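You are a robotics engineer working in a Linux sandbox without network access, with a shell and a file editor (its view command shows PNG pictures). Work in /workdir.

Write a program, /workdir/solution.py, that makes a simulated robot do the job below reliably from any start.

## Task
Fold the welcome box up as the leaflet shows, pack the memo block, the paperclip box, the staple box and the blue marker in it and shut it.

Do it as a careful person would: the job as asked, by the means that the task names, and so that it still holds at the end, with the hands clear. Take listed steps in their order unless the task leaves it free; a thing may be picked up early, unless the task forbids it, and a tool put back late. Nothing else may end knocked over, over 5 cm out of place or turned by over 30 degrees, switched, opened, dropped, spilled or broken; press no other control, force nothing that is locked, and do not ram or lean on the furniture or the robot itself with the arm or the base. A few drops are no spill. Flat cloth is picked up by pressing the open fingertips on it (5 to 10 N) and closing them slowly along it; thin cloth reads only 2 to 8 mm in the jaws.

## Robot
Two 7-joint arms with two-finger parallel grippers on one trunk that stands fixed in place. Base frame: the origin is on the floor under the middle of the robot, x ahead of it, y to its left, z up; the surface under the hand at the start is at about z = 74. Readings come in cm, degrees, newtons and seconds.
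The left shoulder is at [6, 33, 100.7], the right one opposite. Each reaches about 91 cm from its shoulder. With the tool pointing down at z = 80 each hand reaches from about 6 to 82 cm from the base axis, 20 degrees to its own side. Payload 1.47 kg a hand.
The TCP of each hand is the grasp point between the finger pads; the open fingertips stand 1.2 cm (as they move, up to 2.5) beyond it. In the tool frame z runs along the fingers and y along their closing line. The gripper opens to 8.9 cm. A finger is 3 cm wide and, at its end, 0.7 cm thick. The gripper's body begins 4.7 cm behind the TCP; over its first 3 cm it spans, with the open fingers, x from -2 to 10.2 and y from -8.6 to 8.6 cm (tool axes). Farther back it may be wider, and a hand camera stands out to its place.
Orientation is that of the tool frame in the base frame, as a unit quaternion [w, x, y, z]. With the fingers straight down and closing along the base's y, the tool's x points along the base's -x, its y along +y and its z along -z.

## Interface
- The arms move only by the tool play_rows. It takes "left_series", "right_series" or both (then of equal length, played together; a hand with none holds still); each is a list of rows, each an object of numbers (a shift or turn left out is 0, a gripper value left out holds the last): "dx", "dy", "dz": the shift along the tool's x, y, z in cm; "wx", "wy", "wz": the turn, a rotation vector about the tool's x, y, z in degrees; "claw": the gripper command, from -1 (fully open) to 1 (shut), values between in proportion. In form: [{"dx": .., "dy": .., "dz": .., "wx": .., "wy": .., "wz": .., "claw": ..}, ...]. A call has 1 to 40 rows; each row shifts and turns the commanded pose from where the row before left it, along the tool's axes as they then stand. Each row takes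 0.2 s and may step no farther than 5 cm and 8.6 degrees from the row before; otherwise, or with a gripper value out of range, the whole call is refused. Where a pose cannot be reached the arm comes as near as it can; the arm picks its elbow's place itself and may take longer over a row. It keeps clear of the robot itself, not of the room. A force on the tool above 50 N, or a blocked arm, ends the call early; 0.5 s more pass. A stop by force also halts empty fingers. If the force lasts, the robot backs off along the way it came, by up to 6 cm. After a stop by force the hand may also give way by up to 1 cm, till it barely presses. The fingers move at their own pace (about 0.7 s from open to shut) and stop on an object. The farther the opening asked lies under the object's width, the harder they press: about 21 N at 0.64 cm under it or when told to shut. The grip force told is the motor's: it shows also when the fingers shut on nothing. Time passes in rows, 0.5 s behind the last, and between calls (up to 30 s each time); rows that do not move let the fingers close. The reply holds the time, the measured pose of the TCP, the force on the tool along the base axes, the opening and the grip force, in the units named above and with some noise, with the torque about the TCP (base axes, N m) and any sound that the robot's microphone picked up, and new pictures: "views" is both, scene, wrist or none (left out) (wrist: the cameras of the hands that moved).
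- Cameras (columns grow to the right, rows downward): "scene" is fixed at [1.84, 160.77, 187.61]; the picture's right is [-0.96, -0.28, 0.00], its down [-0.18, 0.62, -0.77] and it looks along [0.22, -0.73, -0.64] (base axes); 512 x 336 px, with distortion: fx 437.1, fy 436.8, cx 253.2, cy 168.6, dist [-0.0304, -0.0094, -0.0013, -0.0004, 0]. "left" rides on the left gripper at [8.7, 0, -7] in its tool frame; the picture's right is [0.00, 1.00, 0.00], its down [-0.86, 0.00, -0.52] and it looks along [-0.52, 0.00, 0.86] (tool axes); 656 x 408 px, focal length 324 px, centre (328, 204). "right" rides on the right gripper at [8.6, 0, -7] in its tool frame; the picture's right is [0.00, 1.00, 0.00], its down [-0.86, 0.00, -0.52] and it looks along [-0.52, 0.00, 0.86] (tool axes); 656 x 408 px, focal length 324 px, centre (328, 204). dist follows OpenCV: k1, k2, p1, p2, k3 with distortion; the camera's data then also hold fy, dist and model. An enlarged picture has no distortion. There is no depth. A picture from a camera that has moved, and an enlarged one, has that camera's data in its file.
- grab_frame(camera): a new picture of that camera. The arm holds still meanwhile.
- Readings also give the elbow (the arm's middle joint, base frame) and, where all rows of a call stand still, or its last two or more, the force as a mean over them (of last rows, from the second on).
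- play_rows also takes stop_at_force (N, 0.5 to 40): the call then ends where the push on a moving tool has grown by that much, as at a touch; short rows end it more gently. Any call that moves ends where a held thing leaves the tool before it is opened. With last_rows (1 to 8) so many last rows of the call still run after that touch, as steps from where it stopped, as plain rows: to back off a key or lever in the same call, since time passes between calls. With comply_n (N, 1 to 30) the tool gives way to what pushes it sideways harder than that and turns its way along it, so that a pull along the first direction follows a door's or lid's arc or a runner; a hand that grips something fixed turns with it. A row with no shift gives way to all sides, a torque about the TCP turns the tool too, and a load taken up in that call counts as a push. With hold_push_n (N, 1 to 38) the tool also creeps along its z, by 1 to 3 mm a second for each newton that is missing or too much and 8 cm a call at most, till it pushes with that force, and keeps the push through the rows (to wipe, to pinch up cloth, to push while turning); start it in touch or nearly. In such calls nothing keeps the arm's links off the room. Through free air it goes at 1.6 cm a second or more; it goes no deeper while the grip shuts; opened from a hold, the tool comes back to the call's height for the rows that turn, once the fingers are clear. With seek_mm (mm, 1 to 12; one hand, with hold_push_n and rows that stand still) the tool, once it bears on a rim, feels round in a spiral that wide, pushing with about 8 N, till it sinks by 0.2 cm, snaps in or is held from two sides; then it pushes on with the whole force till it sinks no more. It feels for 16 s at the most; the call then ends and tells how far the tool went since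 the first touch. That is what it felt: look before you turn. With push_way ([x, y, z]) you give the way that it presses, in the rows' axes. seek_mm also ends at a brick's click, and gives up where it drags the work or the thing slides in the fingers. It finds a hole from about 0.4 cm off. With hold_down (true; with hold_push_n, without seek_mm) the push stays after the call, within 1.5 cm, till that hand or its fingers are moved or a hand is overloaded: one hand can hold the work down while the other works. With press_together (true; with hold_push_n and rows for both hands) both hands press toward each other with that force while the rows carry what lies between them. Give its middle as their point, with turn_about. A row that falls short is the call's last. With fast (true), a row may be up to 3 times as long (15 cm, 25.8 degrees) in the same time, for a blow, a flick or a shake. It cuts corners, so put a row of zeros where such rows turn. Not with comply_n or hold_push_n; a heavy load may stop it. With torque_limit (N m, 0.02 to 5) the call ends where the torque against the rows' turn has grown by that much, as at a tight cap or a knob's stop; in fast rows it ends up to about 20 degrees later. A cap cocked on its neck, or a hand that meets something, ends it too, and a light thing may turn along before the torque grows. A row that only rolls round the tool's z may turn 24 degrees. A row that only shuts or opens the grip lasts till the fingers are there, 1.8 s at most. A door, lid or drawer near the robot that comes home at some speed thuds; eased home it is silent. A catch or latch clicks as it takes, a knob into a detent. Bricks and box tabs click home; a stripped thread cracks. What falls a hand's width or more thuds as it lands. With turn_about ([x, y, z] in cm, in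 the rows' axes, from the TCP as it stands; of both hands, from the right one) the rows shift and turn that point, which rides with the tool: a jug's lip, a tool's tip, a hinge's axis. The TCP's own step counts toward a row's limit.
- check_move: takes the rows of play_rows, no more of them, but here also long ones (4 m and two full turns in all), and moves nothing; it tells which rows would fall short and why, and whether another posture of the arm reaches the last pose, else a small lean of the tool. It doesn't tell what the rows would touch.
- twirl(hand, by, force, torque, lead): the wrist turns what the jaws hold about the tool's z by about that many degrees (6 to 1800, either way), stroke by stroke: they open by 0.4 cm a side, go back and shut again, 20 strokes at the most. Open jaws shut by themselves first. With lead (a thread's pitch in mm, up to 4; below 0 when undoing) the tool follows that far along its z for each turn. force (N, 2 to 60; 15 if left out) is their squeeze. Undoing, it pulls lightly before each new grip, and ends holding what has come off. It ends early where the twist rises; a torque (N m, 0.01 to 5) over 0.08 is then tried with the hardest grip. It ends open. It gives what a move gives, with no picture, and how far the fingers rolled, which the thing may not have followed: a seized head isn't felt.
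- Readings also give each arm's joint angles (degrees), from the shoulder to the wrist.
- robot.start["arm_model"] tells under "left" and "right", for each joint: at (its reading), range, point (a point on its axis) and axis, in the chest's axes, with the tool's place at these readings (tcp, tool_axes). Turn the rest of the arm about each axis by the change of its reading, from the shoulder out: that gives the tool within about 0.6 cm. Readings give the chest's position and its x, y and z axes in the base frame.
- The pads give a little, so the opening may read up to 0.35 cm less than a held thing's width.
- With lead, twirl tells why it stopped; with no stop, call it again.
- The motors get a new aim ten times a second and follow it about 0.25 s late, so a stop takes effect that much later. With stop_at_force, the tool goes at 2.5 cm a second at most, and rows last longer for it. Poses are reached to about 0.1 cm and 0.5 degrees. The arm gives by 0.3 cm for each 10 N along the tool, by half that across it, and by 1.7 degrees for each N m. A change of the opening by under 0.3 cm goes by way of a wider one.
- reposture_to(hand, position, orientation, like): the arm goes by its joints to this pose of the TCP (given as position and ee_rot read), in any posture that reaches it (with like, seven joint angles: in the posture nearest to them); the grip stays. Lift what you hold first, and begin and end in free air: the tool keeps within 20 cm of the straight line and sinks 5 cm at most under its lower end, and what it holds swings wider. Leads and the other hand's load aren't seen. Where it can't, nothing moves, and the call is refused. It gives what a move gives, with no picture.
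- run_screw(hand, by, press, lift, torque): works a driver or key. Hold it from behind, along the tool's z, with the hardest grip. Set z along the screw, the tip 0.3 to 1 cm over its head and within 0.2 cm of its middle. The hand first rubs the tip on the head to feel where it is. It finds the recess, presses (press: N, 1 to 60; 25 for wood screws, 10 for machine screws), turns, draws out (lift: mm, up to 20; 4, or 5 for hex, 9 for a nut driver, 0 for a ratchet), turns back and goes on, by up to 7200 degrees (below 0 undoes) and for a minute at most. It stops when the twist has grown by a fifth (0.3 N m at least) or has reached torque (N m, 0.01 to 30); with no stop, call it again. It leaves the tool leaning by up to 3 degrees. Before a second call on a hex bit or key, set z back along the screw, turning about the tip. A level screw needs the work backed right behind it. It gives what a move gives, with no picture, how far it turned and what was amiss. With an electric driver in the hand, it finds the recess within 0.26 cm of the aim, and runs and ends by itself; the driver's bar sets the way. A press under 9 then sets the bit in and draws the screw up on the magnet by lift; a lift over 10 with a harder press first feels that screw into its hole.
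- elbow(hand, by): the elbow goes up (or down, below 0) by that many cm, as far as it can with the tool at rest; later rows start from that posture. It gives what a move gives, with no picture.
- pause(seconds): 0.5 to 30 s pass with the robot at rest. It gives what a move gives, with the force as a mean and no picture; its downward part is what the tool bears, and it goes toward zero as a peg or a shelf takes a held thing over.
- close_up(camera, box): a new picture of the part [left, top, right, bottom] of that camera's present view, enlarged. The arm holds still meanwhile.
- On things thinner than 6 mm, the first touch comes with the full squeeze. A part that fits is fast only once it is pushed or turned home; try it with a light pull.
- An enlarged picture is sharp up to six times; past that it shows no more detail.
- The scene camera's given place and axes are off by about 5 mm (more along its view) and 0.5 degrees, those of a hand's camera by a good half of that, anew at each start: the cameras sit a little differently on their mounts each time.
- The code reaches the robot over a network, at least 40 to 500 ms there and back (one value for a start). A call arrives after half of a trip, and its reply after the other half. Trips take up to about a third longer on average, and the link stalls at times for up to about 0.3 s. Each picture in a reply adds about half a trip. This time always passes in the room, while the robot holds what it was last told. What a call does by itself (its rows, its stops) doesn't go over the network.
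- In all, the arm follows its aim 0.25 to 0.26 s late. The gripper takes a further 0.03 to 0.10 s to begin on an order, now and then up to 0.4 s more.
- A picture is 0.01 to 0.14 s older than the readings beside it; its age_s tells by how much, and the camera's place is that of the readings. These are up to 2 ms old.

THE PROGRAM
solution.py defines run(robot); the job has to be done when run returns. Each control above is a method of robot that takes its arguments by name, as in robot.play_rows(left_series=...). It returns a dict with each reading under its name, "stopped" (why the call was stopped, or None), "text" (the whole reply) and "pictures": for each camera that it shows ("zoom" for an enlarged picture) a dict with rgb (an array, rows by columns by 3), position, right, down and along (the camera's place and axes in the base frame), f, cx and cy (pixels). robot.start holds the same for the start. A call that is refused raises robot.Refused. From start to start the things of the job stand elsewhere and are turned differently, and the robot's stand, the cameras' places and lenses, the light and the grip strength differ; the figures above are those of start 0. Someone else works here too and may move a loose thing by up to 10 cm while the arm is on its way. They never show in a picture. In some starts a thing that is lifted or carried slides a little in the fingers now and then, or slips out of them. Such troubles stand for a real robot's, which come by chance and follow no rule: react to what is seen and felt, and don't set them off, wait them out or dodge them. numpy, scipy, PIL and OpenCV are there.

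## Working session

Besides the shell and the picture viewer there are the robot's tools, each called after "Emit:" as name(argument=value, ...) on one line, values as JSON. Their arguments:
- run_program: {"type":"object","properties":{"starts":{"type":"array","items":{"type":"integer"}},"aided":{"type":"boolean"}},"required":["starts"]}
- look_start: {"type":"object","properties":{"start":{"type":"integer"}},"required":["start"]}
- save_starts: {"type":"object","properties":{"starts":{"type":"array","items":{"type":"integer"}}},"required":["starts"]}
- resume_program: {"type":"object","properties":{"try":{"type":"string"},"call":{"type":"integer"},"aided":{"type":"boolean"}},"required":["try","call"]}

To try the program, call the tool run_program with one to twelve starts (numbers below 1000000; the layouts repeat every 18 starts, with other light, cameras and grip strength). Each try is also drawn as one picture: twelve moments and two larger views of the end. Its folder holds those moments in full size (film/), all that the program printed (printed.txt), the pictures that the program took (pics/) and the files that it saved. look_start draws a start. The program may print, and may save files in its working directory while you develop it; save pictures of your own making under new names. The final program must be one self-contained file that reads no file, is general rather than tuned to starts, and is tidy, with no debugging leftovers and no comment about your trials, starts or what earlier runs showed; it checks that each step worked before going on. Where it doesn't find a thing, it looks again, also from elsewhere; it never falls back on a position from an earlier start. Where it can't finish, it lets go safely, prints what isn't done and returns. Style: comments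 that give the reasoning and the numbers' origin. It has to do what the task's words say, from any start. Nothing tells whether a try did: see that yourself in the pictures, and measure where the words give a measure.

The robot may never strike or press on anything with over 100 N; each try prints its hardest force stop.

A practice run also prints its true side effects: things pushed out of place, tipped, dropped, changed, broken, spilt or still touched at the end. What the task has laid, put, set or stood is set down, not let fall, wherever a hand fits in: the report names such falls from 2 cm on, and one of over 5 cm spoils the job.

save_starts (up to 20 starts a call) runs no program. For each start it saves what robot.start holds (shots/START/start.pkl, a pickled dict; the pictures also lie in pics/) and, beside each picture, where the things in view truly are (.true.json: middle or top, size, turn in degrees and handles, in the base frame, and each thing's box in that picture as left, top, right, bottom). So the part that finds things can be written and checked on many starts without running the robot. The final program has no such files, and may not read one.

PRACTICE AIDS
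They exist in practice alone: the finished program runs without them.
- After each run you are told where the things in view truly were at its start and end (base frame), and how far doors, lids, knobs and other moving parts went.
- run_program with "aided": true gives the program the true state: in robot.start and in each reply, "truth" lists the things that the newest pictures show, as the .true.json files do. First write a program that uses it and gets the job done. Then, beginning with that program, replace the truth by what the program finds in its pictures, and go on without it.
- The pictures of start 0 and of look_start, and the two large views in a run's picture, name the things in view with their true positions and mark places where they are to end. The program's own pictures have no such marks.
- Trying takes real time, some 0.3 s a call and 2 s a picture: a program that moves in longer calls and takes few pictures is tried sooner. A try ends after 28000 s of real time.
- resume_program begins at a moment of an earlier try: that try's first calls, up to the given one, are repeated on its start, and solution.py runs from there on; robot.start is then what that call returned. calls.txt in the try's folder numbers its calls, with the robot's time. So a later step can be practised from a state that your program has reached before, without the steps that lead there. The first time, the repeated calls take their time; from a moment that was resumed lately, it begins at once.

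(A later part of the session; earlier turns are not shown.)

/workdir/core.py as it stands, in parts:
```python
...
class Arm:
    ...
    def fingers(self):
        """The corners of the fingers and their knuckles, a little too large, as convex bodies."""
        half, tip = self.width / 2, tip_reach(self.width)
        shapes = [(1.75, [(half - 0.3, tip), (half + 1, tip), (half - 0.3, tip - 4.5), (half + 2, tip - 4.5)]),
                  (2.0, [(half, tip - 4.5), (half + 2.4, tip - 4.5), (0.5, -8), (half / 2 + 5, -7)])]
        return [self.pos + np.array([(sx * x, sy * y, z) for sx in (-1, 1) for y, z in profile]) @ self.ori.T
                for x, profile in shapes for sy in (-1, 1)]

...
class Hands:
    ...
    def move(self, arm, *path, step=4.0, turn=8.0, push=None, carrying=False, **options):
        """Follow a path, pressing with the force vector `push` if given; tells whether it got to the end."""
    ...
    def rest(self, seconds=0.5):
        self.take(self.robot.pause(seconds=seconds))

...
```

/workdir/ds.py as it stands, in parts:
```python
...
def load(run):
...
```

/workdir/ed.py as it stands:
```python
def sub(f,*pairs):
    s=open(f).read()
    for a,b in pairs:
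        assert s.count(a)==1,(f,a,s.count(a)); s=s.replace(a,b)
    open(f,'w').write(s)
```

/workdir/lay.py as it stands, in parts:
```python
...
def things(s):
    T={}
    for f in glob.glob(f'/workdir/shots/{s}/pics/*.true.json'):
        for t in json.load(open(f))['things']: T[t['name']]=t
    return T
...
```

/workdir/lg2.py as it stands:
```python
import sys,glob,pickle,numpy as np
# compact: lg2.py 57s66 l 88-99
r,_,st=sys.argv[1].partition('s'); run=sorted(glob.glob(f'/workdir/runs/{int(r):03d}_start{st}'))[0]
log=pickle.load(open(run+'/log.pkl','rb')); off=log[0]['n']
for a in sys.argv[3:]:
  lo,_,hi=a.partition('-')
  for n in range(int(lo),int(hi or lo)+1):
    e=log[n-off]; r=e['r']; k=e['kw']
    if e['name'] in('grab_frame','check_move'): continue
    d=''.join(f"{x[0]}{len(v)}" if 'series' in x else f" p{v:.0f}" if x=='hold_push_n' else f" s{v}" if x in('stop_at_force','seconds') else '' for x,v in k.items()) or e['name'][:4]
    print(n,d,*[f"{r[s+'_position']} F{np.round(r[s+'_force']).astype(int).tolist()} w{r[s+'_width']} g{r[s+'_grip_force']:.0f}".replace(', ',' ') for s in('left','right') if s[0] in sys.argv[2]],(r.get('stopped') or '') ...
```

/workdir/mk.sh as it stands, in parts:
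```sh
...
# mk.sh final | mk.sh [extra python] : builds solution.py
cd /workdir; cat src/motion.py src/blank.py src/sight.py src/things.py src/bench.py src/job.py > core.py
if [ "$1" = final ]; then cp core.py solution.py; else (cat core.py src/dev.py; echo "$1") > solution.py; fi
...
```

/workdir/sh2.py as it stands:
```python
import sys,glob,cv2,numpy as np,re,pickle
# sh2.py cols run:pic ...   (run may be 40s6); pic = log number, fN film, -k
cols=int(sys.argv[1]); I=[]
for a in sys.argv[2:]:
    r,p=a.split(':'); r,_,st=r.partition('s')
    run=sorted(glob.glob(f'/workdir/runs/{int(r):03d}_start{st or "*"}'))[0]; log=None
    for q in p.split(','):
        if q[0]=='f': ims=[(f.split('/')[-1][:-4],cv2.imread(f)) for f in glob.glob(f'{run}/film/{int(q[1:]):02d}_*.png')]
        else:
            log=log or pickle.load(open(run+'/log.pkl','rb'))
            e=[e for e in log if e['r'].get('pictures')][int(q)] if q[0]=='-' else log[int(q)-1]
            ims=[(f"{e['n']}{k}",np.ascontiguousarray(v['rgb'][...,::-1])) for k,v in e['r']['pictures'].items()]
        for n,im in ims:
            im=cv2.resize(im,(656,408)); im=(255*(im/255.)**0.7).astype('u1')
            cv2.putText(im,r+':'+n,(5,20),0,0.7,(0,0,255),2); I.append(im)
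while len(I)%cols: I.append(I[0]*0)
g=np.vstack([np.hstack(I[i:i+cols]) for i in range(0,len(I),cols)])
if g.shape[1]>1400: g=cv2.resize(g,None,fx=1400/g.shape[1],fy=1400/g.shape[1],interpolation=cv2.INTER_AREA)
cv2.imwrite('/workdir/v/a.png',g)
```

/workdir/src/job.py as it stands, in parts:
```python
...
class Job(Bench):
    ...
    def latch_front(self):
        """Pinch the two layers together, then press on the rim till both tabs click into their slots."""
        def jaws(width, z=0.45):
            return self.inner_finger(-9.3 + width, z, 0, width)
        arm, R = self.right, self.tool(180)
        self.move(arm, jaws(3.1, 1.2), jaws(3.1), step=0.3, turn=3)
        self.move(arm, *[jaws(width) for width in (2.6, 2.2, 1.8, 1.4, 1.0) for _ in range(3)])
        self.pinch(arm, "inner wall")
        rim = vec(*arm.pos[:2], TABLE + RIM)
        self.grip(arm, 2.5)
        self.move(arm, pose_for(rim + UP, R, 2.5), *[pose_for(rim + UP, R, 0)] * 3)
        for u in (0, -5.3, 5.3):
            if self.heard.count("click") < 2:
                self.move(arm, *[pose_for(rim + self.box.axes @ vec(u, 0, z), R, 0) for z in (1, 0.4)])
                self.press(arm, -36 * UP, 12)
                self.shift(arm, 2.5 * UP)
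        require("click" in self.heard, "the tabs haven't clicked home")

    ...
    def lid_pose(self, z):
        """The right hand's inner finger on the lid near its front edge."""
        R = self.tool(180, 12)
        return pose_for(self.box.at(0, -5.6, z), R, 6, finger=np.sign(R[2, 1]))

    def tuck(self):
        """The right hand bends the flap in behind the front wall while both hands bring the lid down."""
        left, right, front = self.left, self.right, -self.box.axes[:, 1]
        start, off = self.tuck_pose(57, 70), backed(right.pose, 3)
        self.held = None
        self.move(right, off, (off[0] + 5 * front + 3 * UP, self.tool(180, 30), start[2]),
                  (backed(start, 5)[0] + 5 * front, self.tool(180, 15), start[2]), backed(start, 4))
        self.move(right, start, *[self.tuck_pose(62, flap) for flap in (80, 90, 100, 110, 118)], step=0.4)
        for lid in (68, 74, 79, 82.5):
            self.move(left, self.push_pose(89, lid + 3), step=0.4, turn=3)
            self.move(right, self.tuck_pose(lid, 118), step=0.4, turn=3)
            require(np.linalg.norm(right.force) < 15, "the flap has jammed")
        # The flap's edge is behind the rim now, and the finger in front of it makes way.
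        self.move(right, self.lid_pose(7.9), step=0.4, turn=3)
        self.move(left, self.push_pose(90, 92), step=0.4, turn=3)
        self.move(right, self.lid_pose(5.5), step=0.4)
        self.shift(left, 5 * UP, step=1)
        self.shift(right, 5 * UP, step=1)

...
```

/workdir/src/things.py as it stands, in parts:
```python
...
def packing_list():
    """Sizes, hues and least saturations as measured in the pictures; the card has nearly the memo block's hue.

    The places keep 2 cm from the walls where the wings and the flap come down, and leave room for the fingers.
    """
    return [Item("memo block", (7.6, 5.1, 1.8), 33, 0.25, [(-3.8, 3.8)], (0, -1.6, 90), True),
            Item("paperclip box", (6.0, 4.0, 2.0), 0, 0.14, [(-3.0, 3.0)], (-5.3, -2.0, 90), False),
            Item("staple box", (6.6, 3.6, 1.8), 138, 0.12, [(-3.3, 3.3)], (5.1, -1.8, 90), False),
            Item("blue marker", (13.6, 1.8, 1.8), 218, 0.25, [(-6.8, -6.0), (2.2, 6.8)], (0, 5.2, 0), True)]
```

```bash
cd /workdir && ls runs/060_start66/film | tail -4; sed -n '/shut the box/,$p' runs/060_start66/out.txt | cut -c1-200; python3 lg2.py 60s66 lr 519-530 | cut -c1-170;  sed -n '/shut the box/,$p' runs/060_start72/out.txt | cut -c1-200; python3 lg2.py 60s72 lr 500-506| cut -c1-170; grep -h "^[0-9]* shut .*lid=" runs/05[5-7]*/out.txt runs/060*/out.txt | grep -o "lid=[0-9]*([0-9]*)" | sort | uniq -c | awk '{printf "%s x%s; ",$2,$1}'; python3 -c "
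import cv2,glob,numpy as np
f=[sorted(glob.glob(f'runs/060_start{s}/film/*'))[-1] for s in (66,72)]; print(f)
cv2.imwrite('v/a.png',np.hstack([cv2.resize(cv2.imread(x),(760,500)) for x in f]))"
```

```text
08_529s.png
09_727s.png
10_808s.png
11_936s.png
== 489 shut the box [1124s]
498 go<hop<steady 709:0.97/659:0.90/634:0.93 err[-0.06 -0.17] 0.0 WT=91(84) IW=87(96)
508 go<reach_under_lid<shut 650:0.88/447:0.86 err[ 0.04 -0.41] 0.5 WT=92(84) IW=86(96)
537 shut 273:0.96/559:0.96 err[ 0.07 -0.05] -0.1 WT=93(84) IW=87(96) lid=89(89)
DONE 537 1271
519 r5 [43.65 25.83 82.69] F[-2 3 4] w0.0 g22 [48.84 12.58 87.24] F[1 -3 0] w2.76 g2 
520 l1 [43.68 25.73 82.71] F[-2 3 8] w0.0 g22 [48.87 12.53 87.21] F[1 -2 0] w2.76 g2 
521 r5 [43.71 25.7 82.54] F[0 4 3] w0.0 g22 [49.14 11.85 85.69] F[2 -2 1] w2.76 g2 
522 l1 [43.73 25.6 82.53] F[-2 2 8] w0.0 g22 [49.15 11.82 85.66] F[2 -2 0] w2.76 g1 
523 r4 [43.73 25.66 82.32] F[-1 4 4] w0.0 g21 [49.31 11.43 84.1] F[1 -3 0] w2.76 g1 
524 l1 [43.75 25.61 82.33] F[-3 3 5] w0.0 g21 [49.31 11.43 84.1] F[1 -3 -1] w2.76 g1 
525 r3 [43.75 25.56 82.21] F[0 2 3] w0.0 g23 [49.43 11.03 83.19] F[2 -2 1] w2.76 g1 
526 r10 [43.74 25.51 82.21] F[0 1 1] w0.0 g22 [50.08 10.03 83.32] F[-2 1 1] w6.01 g0 
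527 l2 [43.9 25.23 82.14] F[-3 -1 5] w0.0 g23 [50.05 10.05 83.29] F[1 0 0] w6.01 g0 
528 r6 [43.89 25.23 81.92] F[0 -1 0] w0.0 g23 [49.86 9.87 81.07] F[0 0 0] w6.01 g1 
529 l5 [43.87 25.05 86.93] F[0 0 0] w0.0 g23 [49.85 9.88 81.09] F[0 0 0] w6.01 g1 
530 r5 [43.87 25.06 86.94] F[-1 0 0] w0.0 g22 [49.84 9.9 86.01] F[0 0 0] w6.01 g0 
== 466 shut the box [1217s]
475 go<hop<steady 392:0.95/806:0.91/619:0.93 err[ 0.02 -0.2 ] -0.2
485 go<reach_under_lid<shut 788:0.90/413:0.87 err[ 0.14 -0.29] 0.1
514 shut 260:0.96/578:0.94 err[ 0.07 -0.09] -0.4 lid=93(92)
DONE 514 1348
500 r4 [32.18 33.32 82.33] F[1 3 3] w0.0 g23 [37.4 19.11 84.09] F[1 -4 1] w2.72 g1 
501 l1 [32.15 33.35 82.34] F[-1 3 5] w0.0 g22 [37.39 19.13 84.07] F[2 -3 0] w2.72 g2 
502 r3 [32.07 33.35 82.27] F[1 1 2] w0.0 g23 [37.55 18.8 83.26] F[0 -2 0] w2.72 g1 
503 r10 [32.05 33.31 82.2] F[1 0 1] w0.0 g22 [37.66 17.51 83.3] F[0 0 1] w6.0 g0 
504 l2 [32.34 33.05 82.12] F[-2 0 5] w0.0 g23 [37.66 17.49 83.25] F[0 0 1] w6.0 g0 
505 r6 [32.32 33.03 81.89] F[0 0 1] w0.0 g23 [37.98 17.64 80.93] F[0 1 1] w6.0 g0 
506 l5 [32.25 33.16 86.88] F[0 0 -1] w0.0 g23 [37.99 17.67 80.96] F[1 0 0] w6.0 g0 
lid=26(25) x1; lid=6(92) x1; lid=8(90) x1; lid=82(83) x1; lid=89(89) x1; lid=90(90) x2; lid=91(90) x1; lid=91(91) x3; lid=92(92) x5; lid=93(91) x3; lid=93(92) x12; lid=94(92) x2; ['runs/060_start66/film/11_936s.png', 'runs/060_start72/film/11_988s.png']
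```

View /workdir/v/a.png

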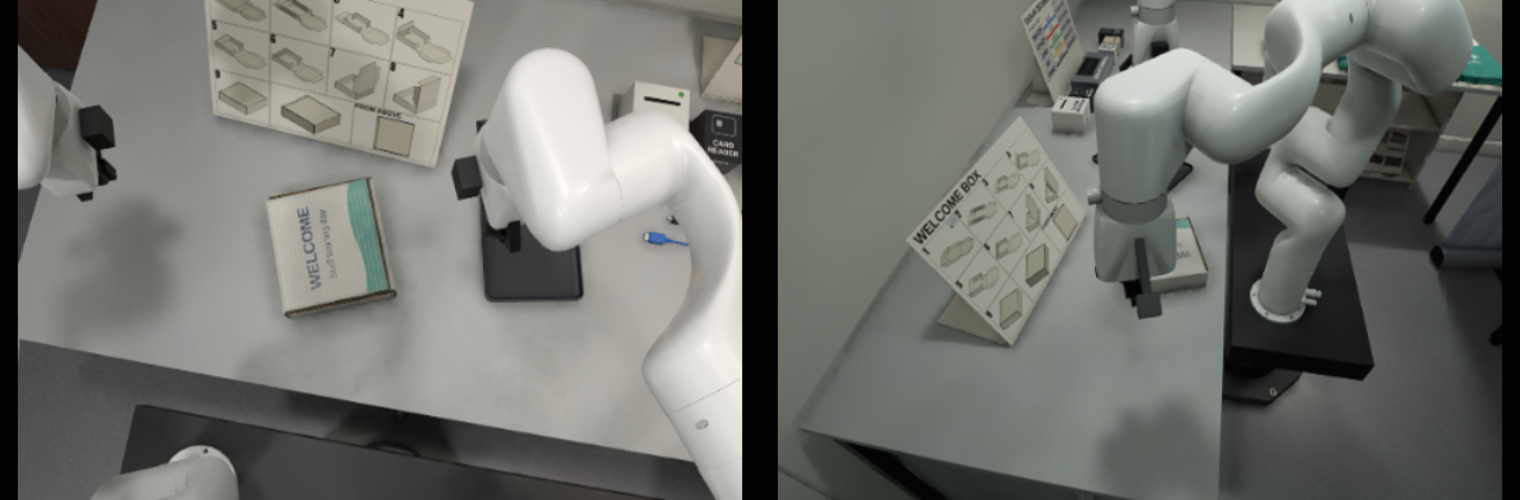

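```bash
cd /workdir && python3 - <<'E'
from ed import *
sub('src/things.py',("[(-3.8, 3.8)], (0, -1.6, 90), True)","[(-3.8, 3.8)], (0, -1.4, 90), False)"),
('''    The places keep 2 cm from the walls where the wings and the flap come down, and leave room for the fingers.
''','''    The places keep 2 cm from the walls where the wings and the flap come down, and leave room for the fingers.
    The memo block is gripped by its ends, which are free in the tray even when it lies against the others.
'''))
sub('src/job.py',('''            if self.heard.count("click") < 2:
''','''            # The press in the middle also levels the wall's top, which the flap needs to bind against.
            if u == 0 or self.heard.count("click") < 2:
'''),
('''        self.move(right, self.lid_pose(5.5), step=0.4)
''','''        self.move(right, self.lid_pose(5.4), step=0.4)
        # Held shut a while, the creases lose enough of their spring for the flap to keep the lid down.
        self.rest(12)
'''))
E
sed -n 5,14p runs/060_start89/out.txt | cut -c1-160; python3 lg2.py 60s89 lr 79-87 | cut -c1-200; python3 - <<'E'
import pickle
log=pickle.load(open('/workdir/runs/060_start89/log.pkl','rb'))
for n in (78,80,82,83,84,85):
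    e=log[n-1]; r=e['r']; print(n,e['name'],r.get('right_joint angles'),r.get('right_elbow'),r.get('left_joint angles'),[{k:round(v,1) for k,v in x.items() if abs(v)>.05} for x in e['kw'].get('right_series',[])[:3]])
E
python3 sh2.py 2 60s89:81
```

```text
== 30 fold the side walls [75s]
36 go<hop<steady 698:0.94/300:0.97/670:0.93 err[-0.02  0.07] -0.1
46 go<fold_side<fold_sides 700:0.93/160:0.99 err[-0.02 -0.1 ] -0.2
58 check<fold_side<fold_sides 334:0.97 err[-0.05 -0.13] 0.0 NS=88(88) NFE=-13(-13) NBE=-14(-13)
  place [-6.  8.] 0 home [-5.85  7.96] 0
70 go<hop<bring 670:0.96/619:0.92/435:0.94 err[ 0.03 -0.01] 0.2
80 hop<steady<fold_sides 541:0.91/364:0.97 err[0.04 0.08] 0.1
   ! 85 stopped in row 3 (right hand): the arm was blocked; the commanded pose is now the measured one
TROUBLE 85 the right arm was stopped | ['fold_sides', 'steady', 'hold', 'move']
93 survey 605:0.94/775:0.94 err[ 0.03 -0.02] 0.1
81 r2 [46.42 64.86 106.98] F[1 0 0] w5.51 g0 [41.54 32.41 77.34] F[0 -1 0] w5.56 g0 
82 r8 p10 [46.41 64.83 107.01] F[0 0 0] w5.51 g0 [41.65 32.59 76.89] F[-1 -4 10] w5.64 g3 
83 r8 p34 [46.36 64.77 107.08] F[0 1 0] w5.51 g0 [41.86 32.92 76.78] F[-6 -12 34] w5.97 g13 
84 r3 p34 [46.36 64.78 107.07] F[0 -1 -1] w5.51 g0 [41.84 32.89 76.8] F[-5 -5 33] w5.93 g11 
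85 r3 p34 [46.42 64.83 107.02] F[0 1 0] w5.6 g0 [41.88 32.86 76.89] F[-1 0 3] w5.95 g0 stopped in row 3 (right hand): the arm was blocked; the comm
86 r2 [46.41 64.83 107.01] F[0 0 0] w5.6 g0 [41.87 32.92 76.78] F[0 0 -1] w7.96 g0 
87 r4 [46.42 64.83 107.01] F[0 0 -1] w5.6 g0 [41.49 29.68 81.78] F[0 0 0] w7.96 g0 
78 play_rows [59.5, 45.2, 0.6, 81.2, 24.3, 27.6, 137.4] [18.46, -12.02, 117.66] [-30.4, 7.4, -8.4, 91.1, 0.9, 81.6, 55.1] [{'dx': 1.1, 'dy': -2.9, 'dz': -0.3, 'wy': -5.0, 'claw': -0.2}, {'dx': 1.1, 'dy': -2.9, 'dz': -0.4, 'wy': -5.0, 'claw': -0.2}, {'dx': 1.1, 'dy': -2.9, 'dz': -0.5, 'wy': -5.0, 'claw': -0.3}]
80 grab_frame None None None []
82 play_rows [58.2, 54.0, 3.3, 80.0, 26.6, 19.7, 133.6] [19.92, -10.15, 113.58] [-30.4, 7.2, -8.4, 91.4, 0.9, 81.6, 55.1] [{}, {}, {}]
83 play_rows [57.2, 55.0, 4.7, 78.9, 27.2, 19.3, 132.1] [20.36, -10.15, 113.07] [-30.4, 7.2, -8.4, 91.4, 0.9, 81.6, 55.1] [{}, {}, {}]
84 play_rows [56.8, 54.8, 5.3, 79.6, 27.6, 18.4, 131.4] [20.37, -10.14, 113.28] [-30.4, 7.2, -8.4, 91.4, 0.9, 81.6, 55.1] [{'dx': 0.3, 'dz': -0.2}, {}, {}]
85 play_rows [56.5, 54.4, 5.7, 80.2, 28.1, 17.7, 130.8] [20.25, -10.51, 113.68] [-30.4, 7.2, -8.4, 91.4, 0.9, 81.6, 55.1] [{'dx': 0.2, 'dz': -0.1}, {}, {}]Traceback (most recent call last):
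  File "/workdir/sh2.py", line 17, in <module>
    g=np.vstack([np.hstack(I[i:i+cols]) for i in range(0,len(I),cols)])
    return _nx.concatenate(arrs, 0, dtype=dtype, casting=casting)
           ~~~~~~~~~~~~~~~^^^^^^^^^^^^^^^^^^^^^^^^^^^^^^^^^^^^^^^
ValueError: need at least one array to concatenate
```

```bash
cd /workdir && ls && wc -l src/*.py && cat mk.sh
```

```text
an1.py
an2.py
core.py
dry.py
ds
ds.py
ed.py
fake.py
g.sh
items.py
kin.py
lay.pkl
lay.py
lg.py
lg2.py
lib0.py
mk.sh
o.sh
old
pics
plan.py
runs
rv.py
sh2.py
shots
show.py
solution.py
src
start0
t1.py
t10.py
t11.py
t12.py
t13.py
t14.py
t15.py
t16.py
t17.py
t18.py
t19.py
t2.py
t20.py
t21.py
t22.py
t23.py
t24.py
t3.py
t4.py
t5.py
t6.py
t7.py
t8.py
t9.py
v
vt.py
vt1.py
vt2.py
vt3.py
vt4.py
   240 src/bench.py
   144 src/blank.py
    75 src/blank_old1.py
   127 src/dev.py
    40 src/dev_old1.py
    46 src/e1.py
    85 src/e2.py
    90 src/e3.py
   653 src/job.py
   510 src/job_old1.py
   502 src/job_old2.py
   545 src/job_old3.py
   591 src/job_old4.py
   619 src/job_old5.py
   355 src/motion.py
   264 src/motion_old1.py
   331 src/motion_old2.py
   192 src/sight.py
   108 src/things.py
  5517 total
#!/bin/bash
# mk.sh final | mk.sh [extra python] : builds solution.py
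cd /workdir; cat src/motion.py src/blank.py src/sight.py src/things.py src/bench.py src/job.py > core.py
if [ "$1" = final ]; then cp core.py solution.py; else (cat core.py src/dev.py; echo "$1") > solution.py; fi
python3 -c "import ast;ast.parse(open('/workdir/solution.py').read())"
```

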